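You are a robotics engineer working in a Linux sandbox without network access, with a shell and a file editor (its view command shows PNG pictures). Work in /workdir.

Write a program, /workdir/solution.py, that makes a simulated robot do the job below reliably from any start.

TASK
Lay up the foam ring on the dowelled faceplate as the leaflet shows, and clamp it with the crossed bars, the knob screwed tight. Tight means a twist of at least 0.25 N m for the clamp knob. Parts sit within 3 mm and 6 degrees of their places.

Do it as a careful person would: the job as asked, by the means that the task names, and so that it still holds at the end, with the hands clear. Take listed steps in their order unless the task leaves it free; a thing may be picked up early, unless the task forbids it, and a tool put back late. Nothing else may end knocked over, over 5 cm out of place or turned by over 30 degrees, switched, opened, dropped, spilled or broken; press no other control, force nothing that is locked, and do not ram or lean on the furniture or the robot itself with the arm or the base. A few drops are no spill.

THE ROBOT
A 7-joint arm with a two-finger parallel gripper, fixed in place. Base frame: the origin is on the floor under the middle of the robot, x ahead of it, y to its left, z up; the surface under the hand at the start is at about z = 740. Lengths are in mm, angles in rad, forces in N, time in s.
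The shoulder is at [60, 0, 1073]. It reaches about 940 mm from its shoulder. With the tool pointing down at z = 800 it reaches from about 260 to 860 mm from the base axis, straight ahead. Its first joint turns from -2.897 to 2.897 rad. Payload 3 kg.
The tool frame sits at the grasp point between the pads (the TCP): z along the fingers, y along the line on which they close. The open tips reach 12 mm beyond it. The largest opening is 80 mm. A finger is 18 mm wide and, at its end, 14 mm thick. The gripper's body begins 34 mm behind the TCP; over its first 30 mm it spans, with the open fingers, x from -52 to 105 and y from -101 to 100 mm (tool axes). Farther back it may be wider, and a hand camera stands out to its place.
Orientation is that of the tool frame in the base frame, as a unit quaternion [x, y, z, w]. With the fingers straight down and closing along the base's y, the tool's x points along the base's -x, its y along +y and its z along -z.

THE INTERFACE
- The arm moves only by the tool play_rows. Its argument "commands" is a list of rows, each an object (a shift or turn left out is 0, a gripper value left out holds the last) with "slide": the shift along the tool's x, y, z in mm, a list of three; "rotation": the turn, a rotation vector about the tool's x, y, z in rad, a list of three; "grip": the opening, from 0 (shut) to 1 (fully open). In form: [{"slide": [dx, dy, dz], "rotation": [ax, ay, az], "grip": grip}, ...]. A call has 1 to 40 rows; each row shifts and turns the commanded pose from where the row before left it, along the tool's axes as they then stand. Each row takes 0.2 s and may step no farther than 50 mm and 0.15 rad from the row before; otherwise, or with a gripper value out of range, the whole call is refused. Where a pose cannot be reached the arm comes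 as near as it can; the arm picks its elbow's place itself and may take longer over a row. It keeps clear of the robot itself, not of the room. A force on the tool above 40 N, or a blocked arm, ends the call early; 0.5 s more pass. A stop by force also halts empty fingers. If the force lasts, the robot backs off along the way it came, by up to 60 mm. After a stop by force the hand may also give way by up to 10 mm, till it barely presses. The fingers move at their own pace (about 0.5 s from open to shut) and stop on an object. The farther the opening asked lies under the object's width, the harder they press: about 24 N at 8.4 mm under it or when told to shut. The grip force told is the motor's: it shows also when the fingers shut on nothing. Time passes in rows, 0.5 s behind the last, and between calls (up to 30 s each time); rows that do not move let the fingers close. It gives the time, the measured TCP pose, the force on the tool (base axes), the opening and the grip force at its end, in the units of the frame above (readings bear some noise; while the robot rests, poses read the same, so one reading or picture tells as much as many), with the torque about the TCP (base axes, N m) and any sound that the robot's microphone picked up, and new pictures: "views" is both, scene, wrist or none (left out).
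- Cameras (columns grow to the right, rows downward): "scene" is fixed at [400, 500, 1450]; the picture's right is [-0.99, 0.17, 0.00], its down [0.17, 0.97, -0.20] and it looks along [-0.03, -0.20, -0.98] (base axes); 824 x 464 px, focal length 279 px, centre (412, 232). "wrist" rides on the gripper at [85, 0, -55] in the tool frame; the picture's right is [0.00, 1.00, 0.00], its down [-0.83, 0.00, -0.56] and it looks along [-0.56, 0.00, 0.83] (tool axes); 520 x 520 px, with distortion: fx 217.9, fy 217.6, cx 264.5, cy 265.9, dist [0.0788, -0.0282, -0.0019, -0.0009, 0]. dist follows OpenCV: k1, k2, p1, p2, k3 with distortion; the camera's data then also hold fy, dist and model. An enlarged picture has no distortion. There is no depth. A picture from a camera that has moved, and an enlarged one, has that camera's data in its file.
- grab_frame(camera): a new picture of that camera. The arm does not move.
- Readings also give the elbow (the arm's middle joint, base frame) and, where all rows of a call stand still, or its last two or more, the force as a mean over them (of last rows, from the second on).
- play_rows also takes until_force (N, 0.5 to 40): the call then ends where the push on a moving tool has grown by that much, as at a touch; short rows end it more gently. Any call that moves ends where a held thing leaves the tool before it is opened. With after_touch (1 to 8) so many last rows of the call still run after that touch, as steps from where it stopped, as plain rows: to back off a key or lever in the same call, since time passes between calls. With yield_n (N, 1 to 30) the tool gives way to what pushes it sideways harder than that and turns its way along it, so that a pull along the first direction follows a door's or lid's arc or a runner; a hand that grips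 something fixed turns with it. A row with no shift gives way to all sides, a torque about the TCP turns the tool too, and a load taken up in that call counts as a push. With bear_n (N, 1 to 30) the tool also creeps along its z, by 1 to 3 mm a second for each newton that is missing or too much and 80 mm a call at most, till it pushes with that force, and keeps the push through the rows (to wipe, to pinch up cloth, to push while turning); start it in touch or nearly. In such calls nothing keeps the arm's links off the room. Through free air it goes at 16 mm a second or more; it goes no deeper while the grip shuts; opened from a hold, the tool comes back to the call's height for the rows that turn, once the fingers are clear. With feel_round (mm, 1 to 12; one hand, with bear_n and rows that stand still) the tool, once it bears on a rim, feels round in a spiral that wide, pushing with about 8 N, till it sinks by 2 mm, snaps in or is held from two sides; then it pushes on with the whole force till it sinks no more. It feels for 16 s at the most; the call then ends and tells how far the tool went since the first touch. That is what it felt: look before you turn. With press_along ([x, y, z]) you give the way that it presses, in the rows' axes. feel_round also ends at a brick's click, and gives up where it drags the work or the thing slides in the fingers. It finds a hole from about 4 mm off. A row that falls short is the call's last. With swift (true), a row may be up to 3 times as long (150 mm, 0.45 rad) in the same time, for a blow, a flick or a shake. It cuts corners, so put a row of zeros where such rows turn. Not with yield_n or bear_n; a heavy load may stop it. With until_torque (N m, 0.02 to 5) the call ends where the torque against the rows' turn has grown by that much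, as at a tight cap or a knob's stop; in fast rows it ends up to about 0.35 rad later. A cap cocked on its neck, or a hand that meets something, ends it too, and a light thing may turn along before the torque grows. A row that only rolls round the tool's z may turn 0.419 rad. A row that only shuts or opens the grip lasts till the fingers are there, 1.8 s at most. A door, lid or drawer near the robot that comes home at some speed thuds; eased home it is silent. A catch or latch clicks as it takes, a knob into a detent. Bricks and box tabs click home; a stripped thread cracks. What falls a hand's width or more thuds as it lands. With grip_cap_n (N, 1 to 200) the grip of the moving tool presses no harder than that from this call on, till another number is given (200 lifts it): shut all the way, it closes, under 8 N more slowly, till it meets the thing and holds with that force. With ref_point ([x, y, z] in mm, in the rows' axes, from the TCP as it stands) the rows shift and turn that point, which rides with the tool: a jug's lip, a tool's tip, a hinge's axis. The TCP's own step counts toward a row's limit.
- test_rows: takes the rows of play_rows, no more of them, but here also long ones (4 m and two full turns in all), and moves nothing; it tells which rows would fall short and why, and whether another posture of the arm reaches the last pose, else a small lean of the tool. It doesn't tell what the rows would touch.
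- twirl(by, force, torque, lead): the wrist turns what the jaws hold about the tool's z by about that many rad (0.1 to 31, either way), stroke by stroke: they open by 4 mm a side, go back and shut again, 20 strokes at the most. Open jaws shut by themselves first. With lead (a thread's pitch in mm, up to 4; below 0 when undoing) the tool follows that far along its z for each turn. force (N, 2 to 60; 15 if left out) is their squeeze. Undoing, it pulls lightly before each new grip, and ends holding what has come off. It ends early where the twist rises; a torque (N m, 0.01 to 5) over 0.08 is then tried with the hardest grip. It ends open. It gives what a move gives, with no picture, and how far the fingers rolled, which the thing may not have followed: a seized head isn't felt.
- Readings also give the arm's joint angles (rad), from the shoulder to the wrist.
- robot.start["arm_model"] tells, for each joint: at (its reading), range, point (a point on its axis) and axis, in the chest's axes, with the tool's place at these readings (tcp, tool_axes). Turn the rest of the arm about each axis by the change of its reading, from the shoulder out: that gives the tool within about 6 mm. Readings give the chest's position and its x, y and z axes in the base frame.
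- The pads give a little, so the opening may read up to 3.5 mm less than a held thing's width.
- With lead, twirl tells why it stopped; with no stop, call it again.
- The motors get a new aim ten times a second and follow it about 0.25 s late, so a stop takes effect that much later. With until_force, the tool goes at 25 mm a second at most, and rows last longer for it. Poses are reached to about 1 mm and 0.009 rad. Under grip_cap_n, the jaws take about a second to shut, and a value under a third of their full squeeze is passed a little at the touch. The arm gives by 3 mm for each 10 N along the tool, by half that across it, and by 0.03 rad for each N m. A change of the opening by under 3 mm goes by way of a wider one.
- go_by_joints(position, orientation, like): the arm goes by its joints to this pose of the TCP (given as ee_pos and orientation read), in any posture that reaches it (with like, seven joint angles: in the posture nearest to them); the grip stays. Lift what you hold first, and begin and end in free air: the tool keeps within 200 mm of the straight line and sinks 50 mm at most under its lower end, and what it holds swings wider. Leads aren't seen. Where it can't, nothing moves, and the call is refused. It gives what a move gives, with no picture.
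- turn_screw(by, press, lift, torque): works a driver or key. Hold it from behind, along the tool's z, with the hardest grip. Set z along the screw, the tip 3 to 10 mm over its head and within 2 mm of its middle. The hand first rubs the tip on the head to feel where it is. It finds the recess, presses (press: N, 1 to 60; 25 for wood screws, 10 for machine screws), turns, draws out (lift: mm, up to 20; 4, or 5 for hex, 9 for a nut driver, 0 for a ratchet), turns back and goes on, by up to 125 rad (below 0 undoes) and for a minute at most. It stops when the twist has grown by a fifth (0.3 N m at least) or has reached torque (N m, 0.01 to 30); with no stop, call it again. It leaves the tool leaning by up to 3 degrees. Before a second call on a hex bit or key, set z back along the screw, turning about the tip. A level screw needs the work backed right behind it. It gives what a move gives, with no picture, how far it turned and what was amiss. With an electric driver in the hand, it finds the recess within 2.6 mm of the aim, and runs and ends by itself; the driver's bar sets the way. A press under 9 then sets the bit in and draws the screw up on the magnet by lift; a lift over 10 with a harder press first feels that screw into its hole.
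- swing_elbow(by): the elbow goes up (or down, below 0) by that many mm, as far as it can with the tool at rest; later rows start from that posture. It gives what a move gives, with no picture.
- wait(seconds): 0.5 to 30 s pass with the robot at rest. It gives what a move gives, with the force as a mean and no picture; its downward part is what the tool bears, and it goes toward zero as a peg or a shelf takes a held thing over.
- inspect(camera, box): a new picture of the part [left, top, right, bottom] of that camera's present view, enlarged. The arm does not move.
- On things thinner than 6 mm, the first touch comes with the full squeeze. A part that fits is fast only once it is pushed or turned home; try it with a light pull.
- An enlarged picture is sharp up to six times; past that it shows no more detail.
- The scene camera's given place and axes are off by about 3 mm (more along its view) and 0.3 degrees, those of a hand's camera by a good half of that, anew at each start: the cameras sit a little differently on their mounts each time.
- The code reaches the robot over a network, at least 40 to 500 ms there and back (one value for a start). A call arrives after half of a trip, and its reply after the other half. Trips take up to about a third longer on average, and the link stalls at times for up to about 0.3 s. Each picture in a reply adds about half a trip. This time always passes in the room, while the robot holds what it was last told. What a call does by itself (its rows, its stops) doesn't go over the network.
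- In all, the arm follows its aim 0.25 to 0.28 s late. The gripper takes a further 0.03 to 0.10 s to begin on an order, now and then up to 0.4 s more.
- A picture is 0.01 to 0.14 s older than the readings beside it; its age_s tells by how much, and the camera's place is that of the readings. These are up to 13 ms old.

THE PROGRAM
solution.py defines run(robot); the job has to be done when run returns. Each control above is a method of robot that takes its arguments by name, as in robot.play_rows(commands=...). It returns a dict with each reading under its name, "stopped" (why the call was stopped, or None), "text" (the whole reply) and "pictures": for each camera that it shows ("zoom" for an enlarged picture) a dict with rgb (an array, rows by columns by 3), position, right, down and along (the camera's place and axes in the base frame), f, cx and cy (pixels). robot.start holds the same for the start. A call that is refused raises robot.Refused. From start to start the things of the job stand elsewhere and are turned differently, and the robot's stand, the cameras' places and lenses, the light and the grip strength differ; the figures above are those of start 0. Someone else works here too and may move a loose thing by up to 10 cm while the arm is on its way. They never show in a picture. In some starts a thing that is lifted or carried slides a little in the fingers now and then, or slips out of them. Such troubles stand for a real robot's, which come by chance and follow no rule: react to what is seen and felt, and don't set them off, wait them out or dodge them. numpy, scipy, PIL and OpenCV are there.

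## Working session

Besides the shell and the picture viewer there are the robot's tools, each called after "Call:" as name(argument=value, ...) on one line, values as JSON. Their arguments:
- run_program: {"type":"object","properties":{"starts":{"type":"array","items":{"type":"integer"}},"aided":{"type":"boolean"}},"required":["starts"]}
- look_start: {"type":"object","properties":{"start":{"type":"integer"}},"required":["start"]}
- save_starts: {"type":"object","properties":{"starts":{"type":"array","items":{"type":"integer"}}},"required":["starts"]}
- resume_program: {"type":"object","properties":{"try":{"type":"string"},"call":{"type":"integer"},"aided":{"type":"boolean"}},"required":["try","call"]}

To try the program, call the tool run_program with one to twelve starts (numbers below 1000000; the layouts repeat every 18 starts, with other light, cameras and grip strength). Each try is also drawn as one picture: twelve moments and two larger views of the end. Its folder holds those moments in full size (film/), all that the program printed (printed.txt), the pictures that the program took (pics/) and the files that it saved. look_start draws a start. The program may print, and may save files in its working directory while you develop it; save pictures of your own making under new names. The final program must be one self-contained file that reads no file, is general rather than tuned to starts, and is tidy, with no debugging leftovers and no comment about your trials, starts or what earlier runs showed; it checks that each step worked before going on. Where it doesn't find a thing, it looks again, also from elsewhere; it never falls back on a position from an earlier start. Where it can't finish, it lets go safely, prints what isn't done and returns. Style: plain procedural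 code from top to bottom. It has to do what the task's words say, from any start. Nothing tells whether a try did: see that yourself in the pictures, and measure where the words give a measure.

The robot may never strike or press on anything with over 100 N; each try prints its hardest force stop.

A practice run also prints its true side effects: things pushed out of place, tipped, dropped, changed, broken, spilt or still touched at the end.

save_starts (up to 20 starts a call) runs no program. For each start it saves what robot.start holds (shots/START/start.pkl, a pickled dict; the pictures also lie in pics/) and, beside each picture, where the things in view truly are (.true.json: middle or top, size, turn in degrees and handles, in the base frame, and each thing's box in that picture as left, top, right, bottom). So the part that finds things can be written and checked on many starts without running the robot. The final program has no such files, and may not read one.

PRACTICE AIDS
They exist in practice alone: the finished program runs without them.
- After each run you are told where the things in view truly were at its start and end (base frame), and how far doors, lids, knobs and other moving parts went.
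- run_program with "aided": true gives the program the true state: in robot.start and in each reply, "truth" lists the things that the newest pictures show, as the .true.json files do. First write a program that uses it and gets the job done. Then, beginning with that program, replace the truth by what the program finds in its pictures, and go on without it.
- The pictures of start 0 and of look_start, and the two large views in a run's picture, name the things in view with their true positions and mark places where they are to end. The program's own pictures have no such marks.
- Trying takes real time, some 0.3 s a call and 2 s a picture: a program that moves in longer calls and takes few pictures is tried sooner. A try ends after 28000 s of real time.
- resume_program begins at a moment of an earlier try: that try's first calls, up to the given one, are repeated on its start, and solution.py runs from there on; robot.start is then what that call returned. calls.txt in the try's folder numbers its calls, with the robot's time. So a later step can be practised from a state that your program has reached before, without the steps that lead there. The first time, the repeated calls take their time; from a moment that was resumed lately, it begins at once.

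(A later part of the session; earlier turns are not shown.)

```bash
cd /workdir; cat src/d_plate.py; cat src/debug.py; cut -c1-200 runs/048_start123/log.txt | sed -n 30,110p
```

```text
# ---------------------------------------------------------------- the faceplate and the table

def plate_guesses(view):
    grid = make_grid((300, 0), 800, 6.0)
    near = grid[np.hypot(*(grid - (500, 0)).transpose(2, 0, 1)) < 600][None, ::5]
    colour = colour_map(view, 'plate', grey_of(view, near))
    top = job['table'] + PLATE_HEIGHT
    return [guess for guess in outline_guesses(view, 'plate', colour, grid, top - 8, top)
            if 300 < polar(guess[:3, 3])[0] < 750]


def plate_stand(plate, turn, pitch, distance, aside):
    """The pose for looking at the plate with the wrist turned and pitched so, from that far off and that far aside."""
    tool = tool_down((0, 0, 0), polar(plate[:3, 3])[1] + turn, pitch)
    focus = CAMERA_PLACE + np.array([aside, -0.15 * distance, distance]) @ CAMERA_AXES
    return shifted(tool, plate[:3, 3] + 70 * UP - apply(tool, focus))


def fit_plate(view, guess):
    """Fits the plate by its rim, and then its turn by the dowels' tips."""
    rim = fit_shape(view, 'rim', guess, (30, 30, 10, 0, 0, 0), WIDE_SPANS)[0]
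    shade = view['log'][..., 1]
    turns = np.radians(np.arange(-45, 45, 0.5))
    tips = np.array([apply(rim @ flat(0, 0, 0, turn), np.c_[DOWELS, np.full(8, DOWEL_HEIGHT)]) for turn in turns])
    light = cv2.GaussianBlur(shade, (0, 0), 4) - cv2.GaussianBlur(shade, (0, 0), 9)
    score = np.minimum(sample(light, project(view, tips)[0]), 0.15).sum(1)
    fits = [fit_shape(view, 'plate', rim @ flat(0, 0, 0, turns[index]), (3, 3, 4, 0.01, 0.01, 0.05), FINE_SPANS)
            for index in best_places(score, 4, -9, 7)]
    where = max(fits, key=lambda fit: fit[1])[0]
    return where, edges_met(view, 'tips', where)


def calibrate(views, fits):
    """Solves for the plate's pose and the camera's seat on its mount, from views all round the plate."""
    first = flat(*fits[0][:3, 3], yaw_of(fits[0]))
    values = np.zeros(10)
    for span in (2.0, 1.2, 0.8):
        matches = [match_edges(view, EDGES['plate'], fit, span) for view, fit in zip(views, fits)]

        def misfit(v):
            plate, mount = first @ flat(*v[:4]), pose(v[4:7], v[7:])
            return np.concatenate([edge_misfit(view, match, plate, view['given'] @ mount)
                                   for view, match in zip(views, matches)])

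        for _ in range(4):
            values = robust_solve(misfit, values, np.array([20, 20, 20, 0.1, 1.5, 1.5, 2, 0.002, 0.002, 0.002]))
    job['plate'], job['mount'] = first @ flat(*values[:4]), pose(values[4:7], values[7:])
    job['table'] = job['plate'][2, 3] - PLATE_HEIGHT
    for view in views:
        view['camera'] = view['given'] @ job['mount']
    return min(edges_met(view, 'tips', job['plate']) for view in views)


def measure_plate(guess):
    views, fits = [], []
    for stand in PLATE_STANDS:
        go_to(plate_stand(guess, *stand), opening=80)
        view = take_view(surroundings('plate', guess, 20))
        where, met = fit_plate(view, guess)
        if met > 0.5:
            views.append(view)
            fits.append(where)
            guess = flat(*where[:3, 3], yaw_of(where))
        elif not views:
            return False
    if len(views) < 5 or calibrate(views, fits) < 0.5:
        return False
    ring = arc_edge(job['plate'][:3, 3], PLATE_RADIUS + 25, 200)[None, :, :2]
    job['grey'] = np.median([grey_of(view, ring) for view in views], axis=0)
    return True


def look_over(place, height):
    """A wide picture of the table round this place, from about that height."""
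    radius, azimuth = polar(place)
    tool = np.clip(radius - 0.25 * height + 70, 400, 660) * direction(azimuth) + SHOULDER
    go_to(tool_down((*tool[:2], job['table'] + height - 70), azimuth, 0.2), opening=80)
    return take_view()


def locate_plate():
    """Finds the plate in the scene camera's picture, or else by looking round with the hand's camera."""
    for azimuth in (None, 0.0, 0.8, -0.8, None):
        if azimuth is None:
            view = make_view(job['robot'].grab_frame(camera='scene')['pictures']['scene'], False)
        else:
            view = look_over(SHOULDER + 500 * direction(azimuth), 430)
        if any(measure_plate(guess) for guess in plate_guesses(view)[:2]):
            return True
    return False


def follow_plate():
    """Looks whether the plate is where it was, and measures it anew if not. Tells whether its place is known."""
    before = job['plate']
    view = look_over(before[:3, 3], 330)
    if edges_met(view, 'plate', before) > 0.5:
        return True
    fits = [fit_shape(view, 'rim', shifted(before, (x, y, 0)), (30, 30, 0, 0, 0, 0), WIDE_SPANS)
            for x, y in itertools.product(range(-120, 121, 20), repeat=2)]
    if not measure_plate(max(fits, key=lambda fit: fit[1])[0]):
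        return False
    turned = [job['plate'] @ flat(0, 0, 0, quarter * np.pi / 2) for quarter in range(4)]
    job['plate'] = min(turned, key=lambda plate: angle_between(plate, before))
    return True


def update_kind(view, kind, centre, half):
    eye, known = eye_of(view), [part for part in job['parts'] if part['kind'] == kind]
    for where in find_parts(view, kind, centre, half, is_lost(kind)):
        same = next((part for part in known if overlap(kind, part['pose'], where)), None)
        if same is None:
            job['parts'].append(dict(kind=kind, failures=0, pose=where, seen_from=eye))
        elif is_plain_upright(kind, same['pose']) or edges_met(view, kind, where) > edges_met(view, kind, same['pose']):
            same.update(pose=where, seen_from=eye)
    for part in known:
        points = apply(part['pose'], EDGES[kind][:, :3])
        in_sight = sample(view['free'], project(view, points)[0][None]).mean() > 0.85
        gone = not looks_right(view, kind, colour_map(view, kind, job['grey']), part['pose'], 0.5)
        if part['seen_from'] is not eye and in_sight and (gone or edges_met(view, kind, part['pose']) < 0.3):
            forget(part)


def update_parts(view, centre, half):
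    """Brings the list of loose parts up to date with what this picture shows round the centre."""
    for kind in kinds_left():
        was_lost = is_lost(kind)
        update_kind(view, kind, centre, half)
        if is_lost(kind) and not was_lost:
            update_kind(view, kind, centre, half)


def survey(enough):
    """Looks over the table, from high up and then from nearer, till enough() holds."""
    places = [(90, 0, 420), (90, 400, 420), (90, -400, 420)]
    places += [(ahead, side, 300) for ahead in (200, -40) for side in (0, 270, -270, 520, -520)]
    for ahead, side, height in places:
        place = apply(job['plate'], (ahead, side, 0))
        view = look_over(place, height)
        if job['leaflet'] is None and side == 0:
            find_leaflet(view)
        update_parts(view, place, 0.95 * height)
        if enough():
            return True
    return False




# ---- development hooks
import pickle as _pickle, time as _time, sys as _sys, copy as _copy
np.set_printoptions(precision=2, suppress=True, linewidth=200)
_views, _log, _calls = [], [], [0]
def _say(*a):
    _log.append('%4d %6.1f ' % (_calls[0], job['reading']['t']) + ' '.join(str(x) for x in a))
def _state():
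    s = {k: job[k] for k in job if k not in ('robot', 'reading', 'parts')}
    s['parts'] = [{k: p[k] for k in p if k != 'view'} for p in job['parts']]
    return _copy.deepcopy(s)
_make_view = make_view
def make_view(picture, on_hand):
    view = _make_view(picture, on_hand)
    view['n'] = len(_views)
    _views.append(dict(picture=dict(picture), on_hand=on_hand, reading={k: job['reading'][k] for k in ('t', 'ee_pos', 'orientation', 'opening')},
                       job=_state(), call=_calls[0], fits=[], by=_sys._getframe(2).f_code.co_name))
    _views[-1]['picture']['rgb'] = cv2.imencode('.png', picture['rgb'])[1]
    _say('VIEW', view['n'], _views[-1]['by'])
    return view
_fit_shape = fit_shape
def fit_shape(view, kind, guess, *a, **k):
    where, met = _fit_shape(view, kind, guess, *a, **k)
    by = _sys._getframe(1).f_code.co_name
    if by == 'fit_lying':
        by = _sys._getframe(2).f_code.co_name
    if by not in ('find_parts', 'tilted_guesses', 'fallen_fits', 'fit_plate', 'follow_plate', 'seen_on_pins', 'reach_knob', '<listcomp>', '<genexpr>') and not (by == 'fit_held' and len(a[1]) < 5):
        _views[view['n']]['fits'].append((kind, guess, where, met))
        d = inverse(guess @ pose(own_middle(kind))) @ where @ pose(own_middle(kind))
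        _say('  fit', by, kind, 'met %.2f' % met, d[:3, 3], np.degrees(turn_of(d)), 'at', middle(kind, where))
    return where, met
def _wrap(name, show):
    f = globals()[name]
    def g(*a, **k):
        r = f(*a, **k)
        t = show(r, *a, **k)
        if t is not None:
            _say(name, t)
        return r
    globals()[name] = g
def _err(target):
    t = tool_now()
    return 'z %.1f err %s rot %s F %s' % (t[2, 3], t[:3, 3] - target[:3, 3], 1000 * turn_of(t @ inverse(target)), job['reading']['force'])
_wrap('creep', lambda r, target, *a: '%s %s' % (r, _err(target)))
_wrap('follow', lambda r, path, *a, **k: None if r or 'changed by as much' in str(job['reading']['stopped']) else 'SHORT %s | %s' % (_err(path[-1]), str(job['reading']['stopped'])[:50]))
_wrap('set_grip', lambda r, o: '%.1f -> %.1f' % (o, r))
_wrap('pick', lambda r, part, grasp: '%s %s lean %.2f turn %.2f r %.0f' % (part['kind'], r is not None, lean_of(grasp), wrist_turn(part['pose'] @ grasp), polar((part['pose'] @ grasp)[:3, 3])[0]))
_wrap('slide', lambda r, part, shift, tool: '%s %s lean %.2f' % (part['kind'], shift, lean_of(tool)))
_wrap('do_step', lambda r, kind: '%s %s ==========' % (kind, r))
_wrap('update_parts', lambda r, *a: 'missing %s n %d' % (missing_kinds(), len(job['parts'])))
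_wrap('calibrate', lambda r, *a: 'met %.2f plate %s yaw %.2f mount %s %s' % (r, job['plate'][:3, 3], np.degrees(yaw_of(job['plate'])), job['mount'][:3, 3], 1000 * turn_of(job['mount'])))
_wrap('lower_onto_pins', lambda r, kind, tool, o: '%s %s depth %.1f %s' % (r, kind, tool[2, 3] + entry_height(kind) - tool_now()[2, 3], _err(tool)))
def _held(r, view, kind, held):
    if r is None: return 'NONE'
    _views[view['n']]['held'] = (kind, held, r)
    d = r @ inverse(held)
    if apart(kind, r, held) > 3:
        _views[view['n']]['fits'] = [(kind, None, tool_now() @ r, 0)]
        return 'SLID %s shift %s turn %s met %.2f' % (kind, d[:3, 3], np.degrees(turn_of(d)), edges_met(dict(view, solids=[]), kind, tool_now() @ r))
_wrap('fit_held', _held)
_wrap('is_seated', lambda r, *a: None if r else 'NOT SEATED')
_wrap('seen_on_seat', lambda r, *a: None if r else 'UNSEEN')
_wrap('seen_on_pins', lambda r, *a: 'FELL %s' % r)
_wrap('stand_up', lambda r, part: 'STAND UP tilt %.2f %s' % (tilt_of(part['kind'], part['pose']), r) if is_toppled(part['kind'], part['pose']) else None)
_wrap('tip_over', lambda r, part: 'TIP %s' % r)
_wrap('turn_over', lambda r, part: 'TURN OVER %s' % r)
_wrap('plan_moving', lambda r, *a: 'MOVING %s' % (r is not None))
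_wrap('first_hold', lambda r, *a: 'misjudged %s' % job['misjudged'])
_wrap('find_parts', lambda r, view, kind, c, h, fallen: 'FALLEN %s %s' % (kind, [(middle(kind, w), round(float(tilt_of(kind, w)), 2), round(float(edges_met(view, kind, w)), 2)) for w in r]) if fallen and not _views[view['n']]['fits'].extend((kind, w, w, 0) for w in r) else None)
_wrap('pull_outward', lambda r, kind, where, along, aside, p: 'PULL %s z %.0f aside %.2f' % (r, where[2, 3], aside))
_wrap('drag_outward', lambda r, where, aside, p: 'DRAG aside %.2f' % aside)
_wrap('settle', lambda r, *a: 'SETTLE %s' % r)
_wrap('stands_on_stud', lambda r, held: 'STUD %s' % r)
_wrap('put_back', lambda r, *a: 'PUT BACK')
_wrap('look_closely', lambda r, p: None if r else 'GONE ' + p['kind'])
_wrap('plate_in_place', lambda r, p: None if r else 'PLATE GONE')
_states = []
_do_step = do_step
def do_step(kind):
    _states.append((_calls[0], kind, _state()))
    return _do_step(kind)
_DROP, _STOP = [], 99
_go_to = go_to
def go_to(target, hanging=15.0, opening=None):
    if job.get('carried') and _DROP and _DROP[0][0] == job['carried'][0]['kind'] and _sys._getframe(1).f_code.co_name == 'bring_onto_pins':
        share = _DROP.pop(0)[1]
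        top = at_height(job['aim'], travel_height(hanging))
        follow([top])
        if share:
            path = level_path(job['aim'], at_height(target, top[2, 3]))
            follow(path[:max(1, int(share * len(path)))])
        set_grip(70)
        job['robot'].wait(seconds=1); _say('DROPPED at', tool_now()[:3, 3])
        return False
    return _go_to(target, hanging, opening)
_steps_left = steps_left
_do_step2 = do_step
def do_step(kind):
    return len(job['placed']) < _STOP and _do_step2(kind)
_RESUME = None
if _RESUME:
    def look_round():
        _calls[0], _, state = _pickle.loads(_RESUME)
        job.update(state)
        for p in job['parts']: p.setdefault('seen_from', p['pose'][:3, 3] + 300 * UP)
        return True
class _Robot:
    def __init__(self, robot):
        self._r, self.start, self.Refused = robot, robot.start, robot.Refused
    def __getattr__(self, name):
        def call(**k):
            r = getattr(self._r, name)(**k)
            _calls[0] += 1
            if 'feel_round' in k:
                _say('FEEL', repr(r['text']))
            if name == 'wait':
                _say('WAIT', job['reading']['ee_pos'], r['ee_pos'], job['reading']['joint angles'], r['joint angles'])
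            if name == 'twirl':
                _say(name, k, {x: r[x] for x in r if x in ('ee_pos', 'force', 'ft_torque', 'opening', 'stopped', 'heard', 'strokes', 'fingers rolled')}, '')
            elif r.get('heard'):
                _say('HEARD', r['heard'])
            return r
        return call
_run = run
def run(robot):
    t0 = _time.process_time()
    try:
        _run(_Robot(robot))
    finally:
        _pickle.dump(_views, open('views.pkl', 'wb'))
        _pickle.dump(_states, open('states.pkl', 'wb'))
        open('log.txt', 'w').write('\n'.join(_log) + '\n')
        print('cpu', round(_time.process_time() - t0), 'views', len(_views), 'placed', len(job['placed']))
_FIRST = None
if _FIRST:
    _look_round = look_round
    def look_round():
        r = _look_round()
        STEPS.remove(_FIRST); STEPS.insert(0, _FIRST)
        return r
    class _Done(Exception): pass
    _bring = bring_onto_pins
    def bring_onto_pins(kind, held, seat):
        if not _DROP:
            print('recovered all', kind, lean_of(held)); put_back(*job['carried']); raise _Done()
        return _bring(kind, held, seat)
    _run2 = run
    def run(robot):
        try: _run2(robot)
        except _Done: pass
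  33   67.9 set_grip 42.0 -> 42.6
  37   73.6 VIEW 13 seen_on_pins
  37   73.6 seen_on_pins FELL False
  39   76.7 VIEW 14 look_over
  41   79.6 VIEW 15 look_over
  41   79.6 find_parts FALLEN prop [(array([574.61, 272.22, 757.29]), 1.57, 0.69)]
  41   79.6 update_parts missing [] n 5
  43   87.1 VIEW 16 look_over
  43   87.1 update_parts missing [] n 5
  45   94.8 VIEW 17 look_closely
  45   94.8   fit look_closely prop met 0.38 [ 0.   -1.07 -1.1 ] [ 1.61  0.   -0.  ] at [581.79 267.08 733.29]
  45   94.8   fit look_closely prop met 0.52 [-4.3  -0.02 -9.03] [ 2.1   3.95 -0.24] at [585.48 258.84 737.59]
  45   94.8   fit look_closely prop met 0.43 [ 0.   -1.45 -1.23] [ 3.25  0.   -0.  ] at [580.28 268.66 741.29]
  45   94.8   fit look_closely prop met 0.50 [-3.59  0.93 -2.59] [-1.75 -0.4  -2.8 ] at [580.4  265.91 744.88]
  45   94.8   fit look_closely prop met 0.41 [0.   3.89 3.7 ] [-1.91  0.    0.  ] at [571.42 272.35 749.29]
  45   94.8   fit look_closely prop met 0.89 [-7.94 -3.06 -1.59] [2.9  0.05 2.81] at [574.87 272.34 757.22]
  45   94.8   fit look_closely prop met 0.40 [ 0.   -0.1   1.98] [ 0.89  0.   -0.  ] at [571.93 275.58 765.29]
  45   94.8   fit look_closely prop met 0.62 [11.77 -1.03  5.19] [-0.42  5.48 -1.07] at [570.71 280.73 753.51]
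  45   94.8   fit look_closely prop met 0.36 [ 0.   -0.2   2.94] [ 1.2  0.  -0. ] at [569.7  278.04 773.29]
  45   94.8   fit look_closely prop met 0.46 [ 7.3  -0.75  2.3 ] [0.53 4.95 4.21] at [569.43 280.44 765.99]
  45   94.8   fit look_closely prop met 0.30 [ 0.   -5.67  4.95] [ 5.54  0.   -0.  ] at [571.86 283.75 781.29]
  45   94.8   fit look_closely prop met 0.50 [11.86  6.46 -1.55] [-5.28 10.14 -1.56] at [566.32 280.08 769.43]
  45   94.8   fit look_closely prop met 0.20 [-1.38 -3.36  0.  ] [ 0.    0.   -0.88] at [589.12 243.18 815.29]
  45   94.8   fit look_closely prop met 0.93 [ 0.   -0.31  0.12] [ 1.02  0.   -0.  ] at [574.84 272.46 757.29]
  45   94.8   fit look_closely prop met 0.88 [0.05 0.02 0.05] [-0.02 -0.2   2.36] at [574.8  272.5  757.24]
  46   97.5 creep True z 779.6 err [1.12 0.63 0.31] rot [-2.92 -0.2  -4.45] F [0.4, 0.0, 0.0]
  47   99.5 creep True z 760.1 err [ 1.22  1.23 -0.19] rot [-4.14  0.11  4.57] F [-0.6, -0.8, 0.6]
  48  100.8 creep True z 757.8 err [0.12 0.93 0.51] rot [ 5.32  1.59 -4.63] F [0.2, 1.2, -0.2]
  49  102.3 set_grip 0.0 -> 32.5
  50  102.3 VIEW 18 first_hold
  50  102.3   fit first_hold prop met 0.74 [0.   0.19 1.63] [-0.31 -0.    0.  ] at [574.44 274.08 757.29]
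  50  102.3 first_hold misjudged [0. 0. 0.]
  50  102.3 pick prop True lean 1.37 turn 1.62 r 582
  53  114.2 creep False z 823.5 err [ 2.51 -1.11 14.06] rot [-1.42 -0.44  2.38] F [-0.3, -0.3, 1.6]
  54  115.2 set_grip 42.0 -> 41.6
  59  125.0 VIEW 19 look_over
  59  125.0 find_parts FALLEN prop [(array([ 441.91, -110.37,  757.29]), 1.57, 0.76)]
  59  125.0 update_parts missing [] n 5
  61  136.9 VIEW 20 look_closely
  61  136.9   fit look_closely prop met 0.16 [ 0.   -0.07 -5.03] [ 2.15  0.   -0.  ] at [ 442.22 -109.18  733.29]
  61  136.9   fit look_closely prop met 0.24 [-2.83 -0.31  1.83] [-0.5   2.97 -0.31] at [ 442.87 -110.91  736.11]
  61  136.9   fit look_closely prop met 0.24 [ 0.   -0.93  1.55] [ 2.03  0.   -0.  ] at [ 444.02 -114.18  741.29]
  61  136.9   fit look_closely prop met 0.34 [-5.26 -5.77  6.14] [ 4.81 -1.01  3.22] at [ 442.19 -122.4   746.54]
  61  136.9   fit look_closely prop met 0.54 [ 0.   -1.46 -8.71] [ 2.07  0.   -0.  ] at [ 437.01 -104.82  749.29]
  61  136.9   fit look_closely prop met 0.95 [-7.23 -0.78  6.5 ] [-0.46  0.5   3.51] at [ 439.65 -110.81  756.52]
  61  136.9   fit look_closely prop met 0.37 [ 0.   -1.53 -2.47] [-0.21  0.    0.  ] at [ 438.27 -108.11  765.29]
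  61  136.9   fit look_closely prop met 0.62 [ 7.21  0.17 -9.19] [ 1.72 -0.65 -2.01] at [ 433.43 -100.31  758.08]
  61  136.9   fit look_closely prop met 0.31 [ 0.   -3.56 -4.55] [ 1.85  0.   -0.  ] at [ 434.41 -106.46  773.29]
  61  136.9   fit look_closely prop met 0.52 [  9.24   2.05 -12.51] [-0.43 -7.9   3.61] at [429.76 -94.66 764.05]
  61  136.9   fit look_closely prop met 0.25 [ 0.   -3.99 -7.85] [ 0.06  0.   -0.  ] at [ 431.24 -102.92  781.29]
  61  136.9   fit look_closely prop met 0.43 [-1.87  0.26  0.06] [ -4.5  -19.36  11.65] at [ 431.5  -102.83  783.15]
  61  136.9   fit look_closely prop met 0.23 [-2.2   1.23  0.  ] [ 0.    0.   -4.09] at [419.13 -74.15 815.29]
  61  136.9   fit look_closely prop met 0.90 [ 0.   -2.1  -0.55] [ 1.58  0.   -0.  ] at [ 439.85 -111.04  757.29]
  61  136.9   fit look_closely prop met 0.87 [ 0.38 -0.03 -0.09] [0.01 0.21 2.72] at [ 439.78 -110.98  756.91]
  62  139.9 creep False z 780.8 err [-0.07  0.42  2.21] rot [-6.13  4.78 -3.18] F [0.2, 0.3, -0.5]
  66  147.6 VIEW 21 look_over
  66  147.6 update_parts missing [] n 5
  66  147.6 pick prop False lean 1.37 turn 2.38 r 385
  66  147.6 stand_up STAND UP tilt 1.56 True
  68  156.0 VIEW 22 look_closely
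  68  156.0   fit look_closely prop met 0.38 [-0.13 -1.42  4.57] [-2.18  0.13 -0.02] at [420.32 -85.09 732.52]
  68  156.0   fit look_closely prop met 0.40 [-0.08 -2.41  3.1 ] [ 3.27  3.67 -4.76] at [420.   -89.   732.42]
  68  156.0   fit look_closely prop met 0.43 [-0.09 -0.77  4.86] [-1.66  0.1  -0.01] at [427.84 -95.13 740.52]
  68  156.0   fit look_closely prop met 0.93 [-15.73   2.51  19.36] [ 1.6   0.1  -3.99] at [ 439.69 -110.69  756.21]
  68  156.0   fit look_closely prop met 0.47 [0.04 1.41 5.68] [ 1.06 -0.07  0.01] at [ 436.96 -104.82  748.52]
  68  156.0   fit look_closely prop met 0.94 [-7.66 -0.15  6.35] [-1.06  0.37  4.29] at [ 439.64 -110.68  756.1 ]
  68  156.0   fit look_closely prop met 0.61 [ 0.08  0.71 -4.54] [ 0.55 -0.03  0.  ] at [ 444.74 -116.68  764.52]
  68  156.0   fit look_closely prop met 0.92 [ 8.3  -1.83 -7.58] [-0.6   0.2  -3.34] at [ 439.71 -110.76  756.19]
  68  156.0   fit look_closely prop met 0.46 [-0.03 -1.6  -7.8 ] [ 0.5  -0.03  0.  ] at [ 447.91 -125.21  772.52]
  68  156.0   fit look_closely prop met 0.51 [ 8.24  0.86 -7.34] [-1.88  4.8  -0.39] at [ 445.31 -118.13  764.4 ]
  68  156.0   fit look_closely prop met 0.36 [ 0.22  2.85 -5.84] [ 0.79 -0.05  0.01] at [ 459.56 -134.72  780.52]
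  68  156.0   fit look_closely prop met 0.30 [ 4.12 -4.46 -9.94] [ 0.84  4.92 -3.04] at [ 450.89 -128.22  776.21]
  68  156.0   fit look_closely prop met 0.39 [-0.07 11.48  0.  ] [ 0.    0.   -4.16] at [431.71 -97.6  815.29]
  68  156.0   fit look_closely prop met 0.96 [0.01 0.13 0.12] [-0.11  0.01 -0.  ] at [ 439.83 -110.85  756.52]
  68  156.0   fit look_closely prop met 0.94 [ 0.28 -0.05 -0.17] [ 0.05  0.14 -2.69] at [ 439.7  -110.71  756.24]
  69  158.8 creep True z 778.8 err [-0.17 -0.53 -0.49] rot [ 3.44  3.11 -6.1 ] F [0.1, 0.3, -0.6]
  70  159.9 creep False z 778.3 err [-0.07 -0.53 18.01] rot [-6.78  3.62  4.43] F [-0.6, 0.8, 5.2]
  74  167.6 VIEW 23 look_over
  74  167.6 update_parts missing [] n 5
  74  167.6 pick prop False lean 1.38 turn 2.37 r 385
  74  167.6 stand_up STAND UP tilt 1.56 True
```

```bash
cd /workdir; grep -v "  fit " runs/048_start123/log.txt | cut -c1-190 | sed -n 55,200p; cat runs/048_start123/printed.txt; cat vw.py; cat runs/048_start123/calls.txt | sed -n 50,75p | cut -c1-250
```

```text
  68  156.0 VIEW 22 look_closely
  69  158.8 creep True z 778.8 err [-0.17 -0.53 -0.49] rot [ 3.44  3.11 -6.1 ] F [0.1, 0.3, -0.6]
  70  159.9 creep False z 778.3 err [-0.07 -0.53 18.01] rot [-6.78  3.62  4.43] F [-0.6, 0.8, 5.2]
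  74  167.6 VIEW 23 look_over
  74  167.6 update_parts missing [] n 5
  74  167.6 pick prop False lean 1.38 turn 2.37 r 385
  74  167.6 stand_up STAND UP tilt 1.56 True
  76  176.2 VIEW 24 look_closely
  77  179.0 creep True z 779.0 err [ 0.29 -0.05 -0.29] rot [ 7.48 -1.46 -5.72] F [0.4, -0.7, -0.1]
  78  180.0 creep False z 778.7 err [ 0.39  0.05 18.41] rot [ 7.48 -1.46 -5.72] F [-0.6, -0.2, -0.1]
  82  187.7 VIEW 25 look_over
  82  187.7 update_parts missing [] n 5
  82  187.7 pick prop False lean 1.38 turn 2.37 r 385
  82  187.7 stand_up STAND UP tilt 1.56 True
  84  196.2 VIEW 26 look_closely
  85  198.8 creep True z 779.5 err [-0.84  1.17  0.21] rot [ 3.44  3.11 -2.69] F [-0.2, 0.8, 0.4]
  86  199.9 creep False z 778.6 err [-0.74  1.37 18.31] rot [-0.02  5.07 -2.34] F [0.0, 0.3, 0.0]
  90  207.7 VIEW 27 look_over
  90  207.7 update_parts missing [] n 5
  90  207.7 pick prop False lean 1.38 turn 2.37 r 385
  90  207.7 stand_up STAND UP tilt 1.56 True
  92  216.3 VIEW 28 look_closely
  93  219.1 creep True z 779.2 err [ 0.38 -1.63 -0.09] rot [-1.96 -3.22 -1.75] F [-0.4, 0.5, 0.0]
  94  220.1 creep False z 778.8 err [ 0.38 -1.53 18.51] rot [-2.05 -3.39 -0.77] F [0.0, -0.6, 1.2]
  98  227.8 VIEW 29 look_over
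  98  227.8 update_parts missing [] n 5
  98  227.8 pick prop False lean 1.38 turn 2.37 r 385
  98  227.8 stand_up STAND UP tilt 1.56 True
 100  236.4 VIEW 30 look_closely
 101  239.2 creep True z 779.4 err [ 0.39 -0.43  0.11] rot [-0.    0.25  0.68] F [-0.5, -0.3, 0.0]
 102  240.2 creep False z 778.7 err [ 0.59 -0.43 18.41] rot [-0.    0.25  0.68] F [-0.2, 0.4, 4.2]
 106  247.9 VIEW 31 look_over
 106  247.9 update_parts missing [] n 5
 106  247.9 pick prop False lean 1.38 turn 2.37 r 385
 106  247.9 stand_up STAND UP tilt 1.56 True
 108  256.4 VIEW 32 look_closely
 109  259.2 creep True z 779.5 err [-0.22 -0.61  0.21] rot [ 0.83 -2.73  2.08] F [-0.1, -0.2, -1.2]
 110  260.3 creep False z 778.8 err [-0.32 -0.31 18.51] rot [-0.91 -1.75  2.26] F [-0.6, -0.4, 1.2]
 114  268.1 VIEW 33 look_over
 114  268.1 update_parts missing [] n 5
 114  268.1 pick prop False lean 1.38 turn 2.37 r 385
 114  268.1 stand_up STAND UP tilt 1.56 True
 116  276.6 VIEW 34 look_closely
 117  279.7 creep False z 778.5 err [-1.08  0.4  -0.79] rot [-1.44  5.4   2.12] F [0.6, -0.2, 1.4]
 121  287.4 VIEW 35 look_over
 121  287.4 update_parts missing [] n 5
 121  287.4 pick prop False lean 1.38 turn 2.37 r 386
 121  287.4 stand_up STAND UP tilt 1.56 True
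 123  296.0 VIEW 36 look_closely
 124  298.7 creep True z 779.0 err [-0.23 -0.22 -0.29] rot [ 4.52 -0.24  1.82] F [1.4, -1.1, 0.1]
 125  299.8 creep False z 778.9 err [-0.03 -0.22 18.61] rot [ 4.52 -0.24  1.82] F [-0.5, -0.2, 0.3]
 129  309.0 VIEW 37 look_over
 129  309.0 update_parts missing [] n 5
 129  309.0 pick prop False lean 1.38 turn 2.37 r 385
 129  309.0 stand_up STAND UP tilt 1.56 True
 131  317.5 VIEW 38 look_closely
 132  320.0 creep True z 779.0 err [-0.59  1.6  -0.29] rot [ 3.97 -4.05 -3.94] F [-0.3, 0.3, -0.3]
 133  321.1 creep False z 778.9 err [-0.49  1.7  18.61] rot [ 1.16 -4.97 -2.89] F [0.6, -0.2, -0.2]
 137  329.0 VIEW 39 look_over
 137  329.0 update_parts missing [] n 5
 137  329.0 pick prop False lean 1.38 turn 2.37 r 386
 137  329.0 stand_up STAND UP tilt 1.56 True
 139  337.5 VIEW 40 look_closely
 140  340.4 creep False z 778.8 err [ 0.13  0.9  -0.49] rot [ 3.21 -1.33 -4.32] F [0.1, -0.6, 0.2]
 144  348.1 VIEW 41 look_over
 144  348.1 update_parts missing [] n 5
 144  348.1 pick prop False lean 1.38 turn 2.37 r 385
 144  348.1 stand_up STAND UP tilt 1.56 True
 146  356.4 VIEW 42 look_closely
 147  359.2 creep True z 779.1 err [-0.15  0.02 -0.19] rot [ 0.07 -0.02  2.21] F [0.4, 0.1, 0.4]
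 148  360.3 creep False z 778.8 err [-0.15  0.02 18.51] rot [-0.98 -1.48 -0.6 ] F [-0.7, 0.0, 0.5]
 152  368.1 VIEW 43 look_over
 152  368.1 update_parts missing [] n 5
 152  368.1 pick prop False lean 1.38 turn 2.37 r 386
 152  368.1 stand_up STAND UP tilt 1.56 True
 154  376.4 VIEW 44 look_closely
 155  379.1 creep True z 778.7 err [-0.23 -0.7  -0.59] rot [ 0.07 -0.02  3.21] F [1.3, -0.5, 1.2]
 156  380.2 creep False z 778.7 err [-0.33 -0.6  18.41] rot [ 0.07 -0.02  3.21] F [-0.1, -0.4, 1.4]
 160  388.0 VIEW 45 look_over
 160  388.0 update_parts missing [] n 5
 160  388.0 pick prop False lean 1.38 turn 2.37 r 385
 160  388.0 stand_up STAND UP tilt 1.56 True
 162  394.5 VIEW 46 look_closely
 163  396.9 creep True z 779.3 err [0.23 0.32 0.01] rot [ 1.    3.17 -5.12] F [1.2, 0.2, 0.0]
 164  398.8 creep False z 767.4 err [-0.07  0.32  7.11] rot [0.96 0.51 4.7 ] F [0.1, -0.1, 2.3]
 168  404.9 VIEW 47 look_over
 168  404.9 update_parts missing [] n 5
 168  404.9 pick prop False lean 0.78 turn -0.77 r 386
 168  404.9 stand_up STAND UP tilt 1.56 True
 168  404.9 plan_moving MOVING True
 170  413.6 VIEW 48 look_closely
 171  416.4 creep True z 785.2 err [-0.4  -0.02  0.3 ] rot [-2.82 -2.34 -2.71] F [0.2, 0.1, 0.8]
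 172  418.4 creep True z 766.2 err [ 0.62 -0.19 -0.29] rot [ 6.89 -0.74  4.7 ] F [0.1, -0.5, -1.0]
 173  419.4 creep True z 763.9 err [-0.14  0.3   0.32] rot [-1.15  3.8  -0.84] F [-0.1, 0.0, -0.3]
 174  420.5 set_grip 0.0 -> 32.4
 175  420.5 VIEW 49 first_hold
 175  420.5 first_hold misjudged [0. 0. 0.]
 175  420.5 pick prop True lean 1.28 turn 2.24 r 355
 178  431.3 creep True z 773.7 err [ 0.41 -1.11  1.19] rot [-0.94 -5.7   0.02] F [0.0, 0.3, 0.0]
 179  434.5 creep False z 763.7 err [-0.19 -0.01  3.19] rot [-2.85  3.22 -0.37] F [0.0, 1.0, -0.3]
 180  435.5 set_grip 42.0 -> 42.1
 185  442.4 VIEW 50 look_over
 185  442.4 update_parts missing [] n 5
 185  442.4 stand_up STAND UP tilt 1.57 True
 187  448.8 VIEW 51 look_closely
 188  451.3 creep True z 779.9 err [-0.86 -0.11  0.61] rot [1.41 1.76 1.77] F [0.3, 0.2, 0.4]
 189  453.4 creep True z 760.9 err [ 0.94 -1.01  0.61] rot [-6.8   1.7   1.04] F [0.1, -0.6, 0.0]
 190  454.6 creep True z 757.0 err [-0.36 -0.51 -0.29] rot [ 3.59 -6.96  0.41] F [0.5, 0.3, 0.4]
 191  455.6 set_grip 0.0 -> 32.3
 192  455.6 VIEW 52 first_hold
 192  455.6 first_hold misjudged [0. 0. 0.]
 192  455.6 pick prop True lean 1.38 turn -0.00 r 627
 195  466.4 creep False z 825.7 err [ 0.91  0.59 16.36] rot [1.55 0.78 3.54] F [-0.8, -0.1, 2.1]
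 196  467.4 set_grip 42.0 -> 42.0
 201  477.2 VIEW 53 look_over
 201  477.2 find_parts FALLEN prop [(array([ 436.54, -114.1 ,  757.29]), 1.57, 0.8)]
 201  477.2 update_parts missing [] n 5
 203  489.3 VIEW 54 look_closely
 204  492.0 creep True z 778.9 err [ 0.08 -0.15  0.5 ] rot [ 2.29 -3.71  3.44] F [0.4, -0.7, 0.0]
 205  493.1 creep False z 778.2 err [ 0.47  0.67 18.79] rot [ 0.57 -2.71  3.63] F [-0.4, 0.3, 1.8]
 209  500.9 VIEW 55 look_over
 209  500.9 update_parts missing [] n 5
 209  500.9 pick prop False lean 1.37 turn 2.37 r 382
 209  500.9 stand_up STAND UP tilt 1.56 True
 211  509.4 VIEW 56 look_closely
 212  512.0 creep True z 780.0 err [ 0.92 -0.42  0.71] rot [ 3.7   1.12 -0.96] F [-0.4, 0.7, -0.4]
 213  513.1 creep False z 778.8 err [ 0.52 -0.42 18.51] rot [ 3.63  1.39 -3.67] F [0.3, 0.8, 0.2]
 217  520.8 VIEW 57 look_over
 217  520.8 update_parts missing [] n 5
 217  520.8 pick prop False lean 1.38 turn 2.37 r 382
 217  520.8 stand_up STAND UP tilt 1.56 True
 219  529.2 VIEW 58 look_closely
 220  532.0 creep True z 778.9 err [-1.15 -0.12 -0.39] rot [1.06 0.11 2.5 ] F [0.0, 0.6, -0.6]
 221  533.1 creep False z 778.4 err [-0.85 -0.12 18.11] rot [-0.67  1.1   2.67] F [0.8, 0.3, 0.7]
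 225  541.1 VIEW 59 look_over
 225  541.1 update_parts missing [] n 5
 225  541.1 pick prop False lean 1.38 turn 2.37 r 382
 225  541.1 stand_up STAND UP tilt 1.56 True
 227  549.5 VIEW 60 look_closely
 228  552.1 creep True z 779.6 err [-0.5   0.12  0.12] rot [-5.53  3.5   2.14] F [-0.5, -0.3, -0.3]
 229  553.2 creep False z 779.5 err [-0.87 -0.16 19.01] rot [-6.16  6.38  1.43] F [-1.0, -0.2, 3.0]
 233  561.0 VIEW 61 look_over
 233  561.0 update_parts missing [] n 5
 233  561.0 pick prop False lean 1.38 turn 2.37 r 382
 233  561.0 stand_up STAND UP tilt 1.56 True
 235  569.6 VIEW 62 look_closely
Not done: prop, plain, blue, washer, knob
cpu 100 views 68 placed 0
import pickle,sys,cv2,numpy as np
def load(run):
    v=pickle.load(open(f'/workdir/runs/{run}/views.pkl','rb'))
    for x in v: x['picture']['rgb']=cv2.imdecode(x['picture']['rgb'],1)
    return v
def sheet(ims,out,n=4,size=400):
    ims=[cv2.resize(i,(size,size*i.shape[0]//i.shape[1]),interpolation=cv2.INTER_AREA) for i in ims]
    W=np.zeros((size*((len(ims)+n-1)//n),size*n,3),np.uint8)
    for j,i in enumerate(ims): W[(j//n)*size:(j//n)*size+i.shape[0],(j%n)*size:(j%n+1)*size]=i
    cv2.imwrite(out,W[...,::-1])
if __name__=='__main__':
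    v=load(sys.argv[1]); idx=[int(a) for a in sys.argv[4:]] or range(len(v))
    ims=[]
    for i in idx:
        im=v[i]['picture']['rgb'].copy(); cv2.putText(im,str(i),(5,30),0,1,(255,0,0),2); ims.append(im)
    sheet(ims,'/workdir/pics/v.png',int(sys.argv[2]),int(sys.argv[3]))
50 102.5 s inspect
51 104.5 s play_rows
52 112.1 s play_rows
53 114.2 s play_rows
54 115.2 s play_rows
55 116.2 s play_rows
56 117.5 s play_rows
57 118.3 s play_rows
58 125.0 s play_rows
59 125.1 s inspect
60 136.9 s play_rows
61 137.1 s inspect
62 139.9 s play_rows
63 140.7 s play_rows
64 141.9 s play_rows
65 147.6 s play_rows
66 147.7 s inspect
67 156.0 s play_rows
68 156.2 s inspect
69 158.8 s play_rows
70 159.9 s play_rows
71 160.8 s play_rows
72 162.0 s play_rows
73 167.6 s play_rows
74 167.8 s inspect
75 176.2 s play_rows
```

```bash
cd /workdir; python3 vw.py 048_start123 3 420 18 19 20 21 22 23; ls runs/048_start123 runs/048_start123/film
```

```text
runs/048_start123:
calls.txt
film
film.png
log.txt
pics
printed.txt
solution.py
states.pkl
views.pkl

runs/048_start123/film:
00_0s.png
01_23s.png
02_54s.png
03_80s.png
04_112s.png
05_148s.png
06_196s.png
07_257s.png
08_338s.png
09_418s.png
10_521s.png
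11_624s.png
```

View /workdir/pics/v.png

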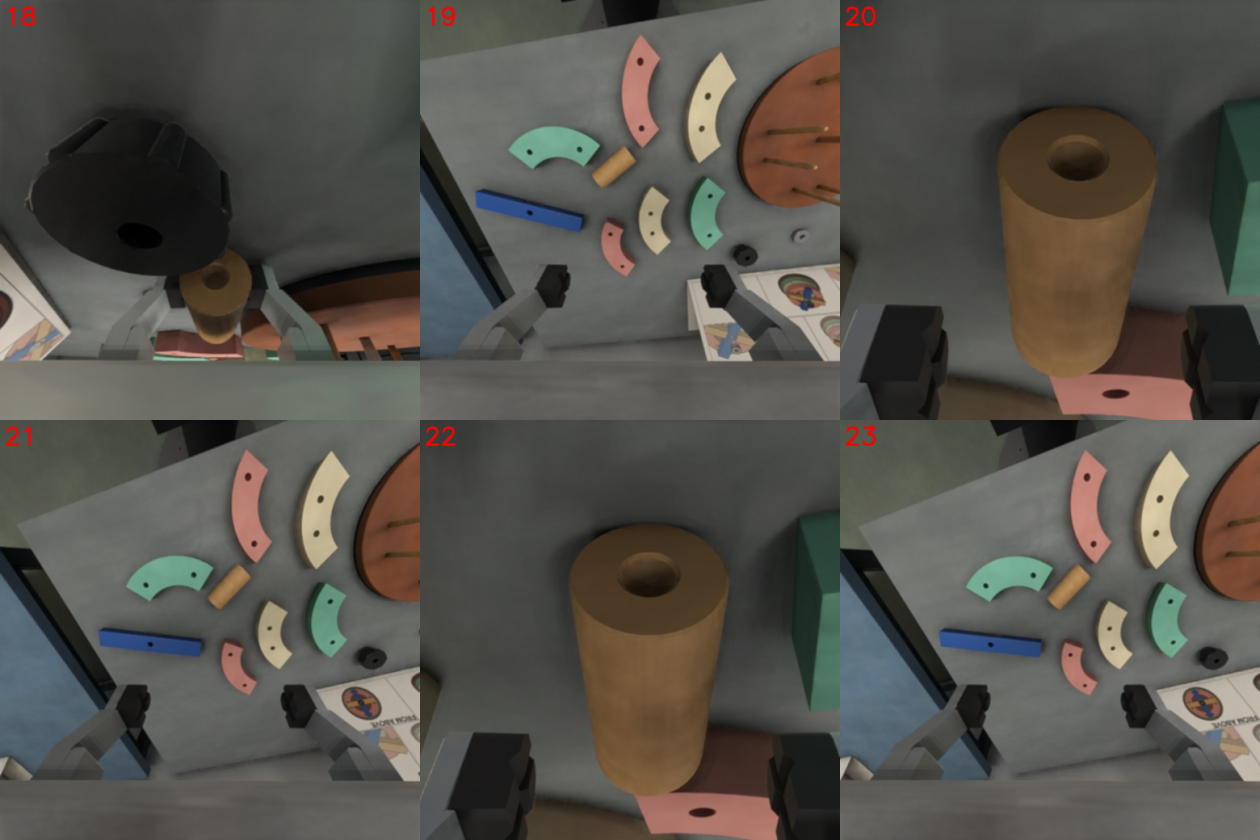

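View /workdir/runs/048_start123/film.png

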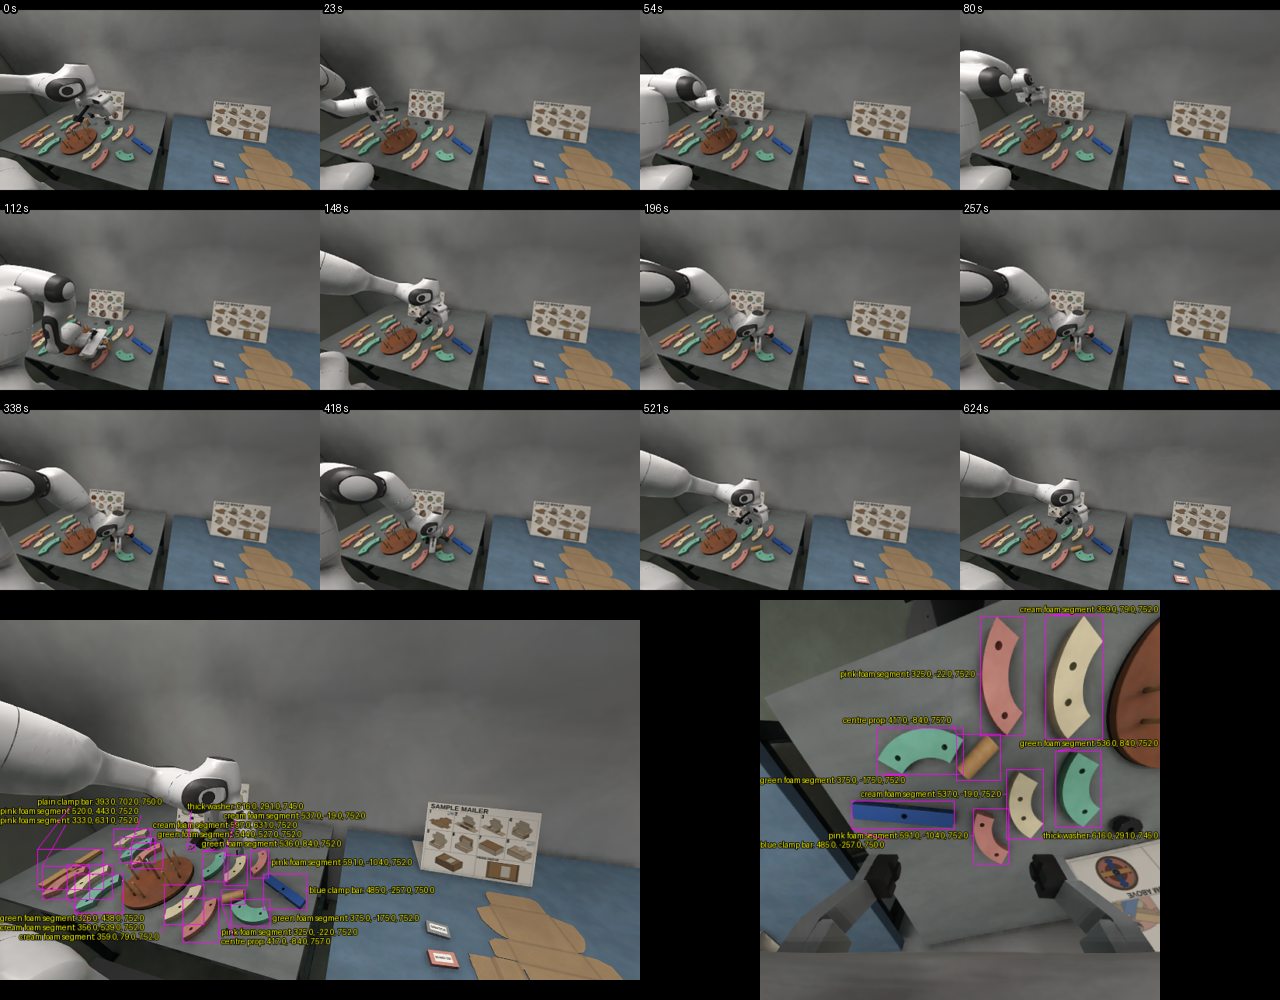

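```bash
cd /workdir; grep -v "  fit " runs/048_start121/log.txt | cut -c1-170 | grep -n -B12 -A22 "pick knob False" | head -90; cat hook_knob.py
```

```text
142- 161  277.3 put_back PUT BACK
143- 164  281.8 VIEW 37 look_over
144- 166  283.4 VIEW 38 look_over
145- 166  283.4 find_parts FALLEN knob [(array([553.08, 419.11, 767.97]), 0.0, 0.85)]
146- 166  283.4 update_parts missing [] n 1
147- 168  292.4 VIEW 39 look_over
148- 168  292.4 update_parts missing [] n 1
149- 170  296.2 VIEW 40 look_closely
150- 171  298.3 creep True z 784.3 err [ 0.33 -0.39  0.33] rot [ 0.43 -1.95  2.12] F [-0.6, -0.3, 1.0]
151- 172  300.1 creep False z 777.2 err [-0.17 -0.19 12.23] rot [-3.04 -4.77  2.12] F [0.0, 0.6, 0.1]
152- 176  304.7 VIEW 41 look_over
153- 176  304.7 update_parts missing [] n 1
154: 176  304.7 pick knob False lean 0.00 turn -0.20 r 647
155- 178  307.6 VIEW 42 look_closely
156- 179  309.7 creep True z 784.1 err [ 0.46 -0.09  0.13] rot [-5.68 -1.93  4.34] F [-0.3, 0.2, 0.0]
157- 180  311.4 creep False z 777.0 err [ 0.56  0.01 12.03] rot [-5.68 -1.93  1.81] F [-1.1, 0.4, 2.0]
158- 183  314.3 VIEW 43 look_over
159- 183  314.3 update_parts missing [] n 1
160: 183  314.3 pick knob False lean 0.00 turn -0.14 r 647
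161- 185  318.1 VIEW 44 look_closely
162- 186  320.4 creep True z 783.8 err [ 0.14 -0.23 -0.17] rot [ 1.95  0.43 -1.5 ] F [0.7, 0.5, -0.7]
163- 187  322.0 creep False z 777.3 err [ 1.04  0.17 12.33] rot [ 0.   -0.   -3.89] F [-1.2, -0.1, 1.1]
164- 191  326.6 VIEW 45 look_over
165- 191  326.6 update_parts missing [] n 1
166: 191  326.6 pick knob False lean 0.00 turn -0.43 r 647
167- 193  329.5 VIEW 46 look_closely
168- 194  331.6 creep True z 783.9 err [-0.05 -0.24 -0.07] rot [1.47 2.42 4.31] F [0.2, -0.8, -0.1]
169- 195  333.1 creep False z 777.1 err [-0.15  0.16 12.13] rot [-0.48  1.94 -3.93] F [-0.3, 0.2, 0.6]
170- 199  337.9 VIEW 47 look_over
171- 199  337.9 update_parts missing [] n 1
172: 199  337.9 pick knob False lean 0.00 turn -0.15 r 647
173- 201  341.6 VIEW 48 look_closely
174- 202  343.7 creep True z 784.9 err [-1.02 -0.21  0.93] rot [ 3.65  4.32 -4.74] F [0.8, 0.5, -0.1]
175- 203  345.8 creep True z 765.6 err [-1.72 -1.21  0.63] rot [ 0.5  -5.98  5.39] F [-0.8, 0.5, 0.5]
176- 204  347.1 creep True z 762.5 err [-0.72  0.59  0.53] rot [-6.31  3.48 -2.75] F [-0.7, 0.5, -0.5]
177- 205  348.6 set_grip 0.0 -> 43.4
178- 206  348.6 VIEW 49 first_hold
179- 206  348.6 first_hold misjudged [ 0.01  0.14 -0.13]
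180- 206  348.6 pick knob True lean 0.00 turn -0.54 r 647
181- 209  354.8 VIEW 50 bring_onto_pins
182- 210  357.0 creep True z 915.9 err [-0.6  -1.61 -0.03] rot [ 1.02 -0.54  4.5 ] F [-0.9, 0.7, -0.3]
183- 211  358.0 creep True z 911.2 err [-1.3  -1.11 -0.73] rot [-7.6   1.55 -2.74] F [-0.9, -0.3, -0.2]
184- 212  358.9 creep True z 910.4 err [ 0.7  -0.81  0.47] rot [ 1.02 -0.54  4.5 ] F [0.8, -0.4, -0.9]
185- 213  359.7 creep True z 910.0 err [1.2  0.59 0.87] rot [ 1.08 -0.59 -3.96] F [1.2, 0.2, -0.7]
186- 214  360.6 creep True z 908.3 err [-0.4   0.19 -0.23] rot [ 1.02 -0.54  4.5 ] F [0.7, 0.2, -1.6]
187- 215  362.1 creep False z 905.5 err [-0.2   0.09  4.57] rot [ 3.88 -0.34 -1.12] F [-0.1, 0.0, 0.1]
188- 217  364.9 creep False z 905.0 err [-0.5   0.09  4.07] rot [ 2.36  0.95 -1.14] F [-1.3, 0.7, 0.2]
189- 219  367.3 creep False z 905.7 err [-0.4  -0.51  4.77] rot [ 1.06 -0.57 -1.14] F [0.3, 0.7, -0.2]
190- 221  370.2 creep True z 900.9 err [ 0.3   1.39 -0.03] rot [-3.32  0.52  4.46] F [0.6, 0.3, -0.2]
191- 222  371.8 creep False z 898.3 err [ 0.2   0.49 -0.63] rot [-1.76 -0.8  -1.16] F [-0.1, 0.0, -0.7]
192- 222  371.8 lower_onto_pins True knob depth 8.6 z 898.3 err [-0.3   1.39  8.87] rot [-1.76 -0.8  -1.16] F [-0.1, 0.0, -0.7]
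193- 223  371.8 VIEW 51 stands_on_stud
194- 223  371.8 stands_on_stud STUD True

_stands = stands_on_stud
_n = [0]
def stands_on_stud(held):
    _n[0] += 1
    return _stands(held) and _n[0] >= 4
STEPS[1:13] = []
```

```bash
cd /workdir; python3 vw.py 048_start121 3 420 38 39 40 46 48 49; grep -v "  fit " runs/048_start121/log.txt | cut -c1-170 | sed -n 125,143p
```

```text
 140  247.0 lower_onto_pins True knob depth 7.9 z 899.0 err [0.07 0.68 9.62] rot [ 2.92 -2.35 -0.66] F [-4.1, 2.0, -0.4]
 141  247.0 VIEW 33 stands_on_stud
 141  247.0 stands_on_stud STUD True
 144  250.1 VIEW 34 bring_onto_pins
 145  252.3 creep True z 916.0 err [ 0.09 -0.19  0.08] rot [-0.74 -3.32  4.98] F [-1.0, 1.0, -0.3]
 146  253.4 creep True z 911.5 err [-0.11  0.01 -0.42] rot [-0.77  5.03 -3.64] F [-0.3, 0.4, -0.4]
 147  254.2 creep True z 909.9 err [ 0.09  0.21 -0.02] rot [-0.73 -3.41 -0.67] F [0.0, 0.4, -0.9]
 148  255.9 creep False z 905.6 err [ 0.99 -0.19  4.68] rot [-0.72 -3.45 -3.5 ] F [0.2, 0.3, 0.3]
 150  258.7 creep True z 900.9 err [-0.61  0.21 -0.02] rot [ 4.92 -3.29  4.99] F [0.7, -0.7, -0.8]
 151  259.7 creep True z 899.2 err [-1.21  0.71  0.28] rot [-3.55 -3.47 -3.51] F [0.3, 0.6, -0.6]
 151  259.7 lower_onto_pins True knob depth 7.7 z 899.2 err [-0.31  1.21  9.78] rot [-3.55 -3.47 -3.51] F [0.3, 0.6, -0.6]
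 152  259.7 VIEW 35 stands_on_stud
 152  259.7 stands_on_stud STUD True
 155  262.7 VIEW 36 bring_onto_pins
 157  270.3 creep True z 772.8 err [ 0.35 -1.12  1.34] rot [ 1.77  5.41 -2.09] F [0.1, 0.4, 0.3]
 158  273.6 creep True z 762.4 err [-0.15  0.78  2.94] rot [-0.18 -2.6  -2.06] F [-0.1, -0.1, 1.1]
 159  275.0 set_grip 52.0 -> 52.4
 161  277.3 put_back PUT BACK
 164  281.8 VIEW 37 look_over
```

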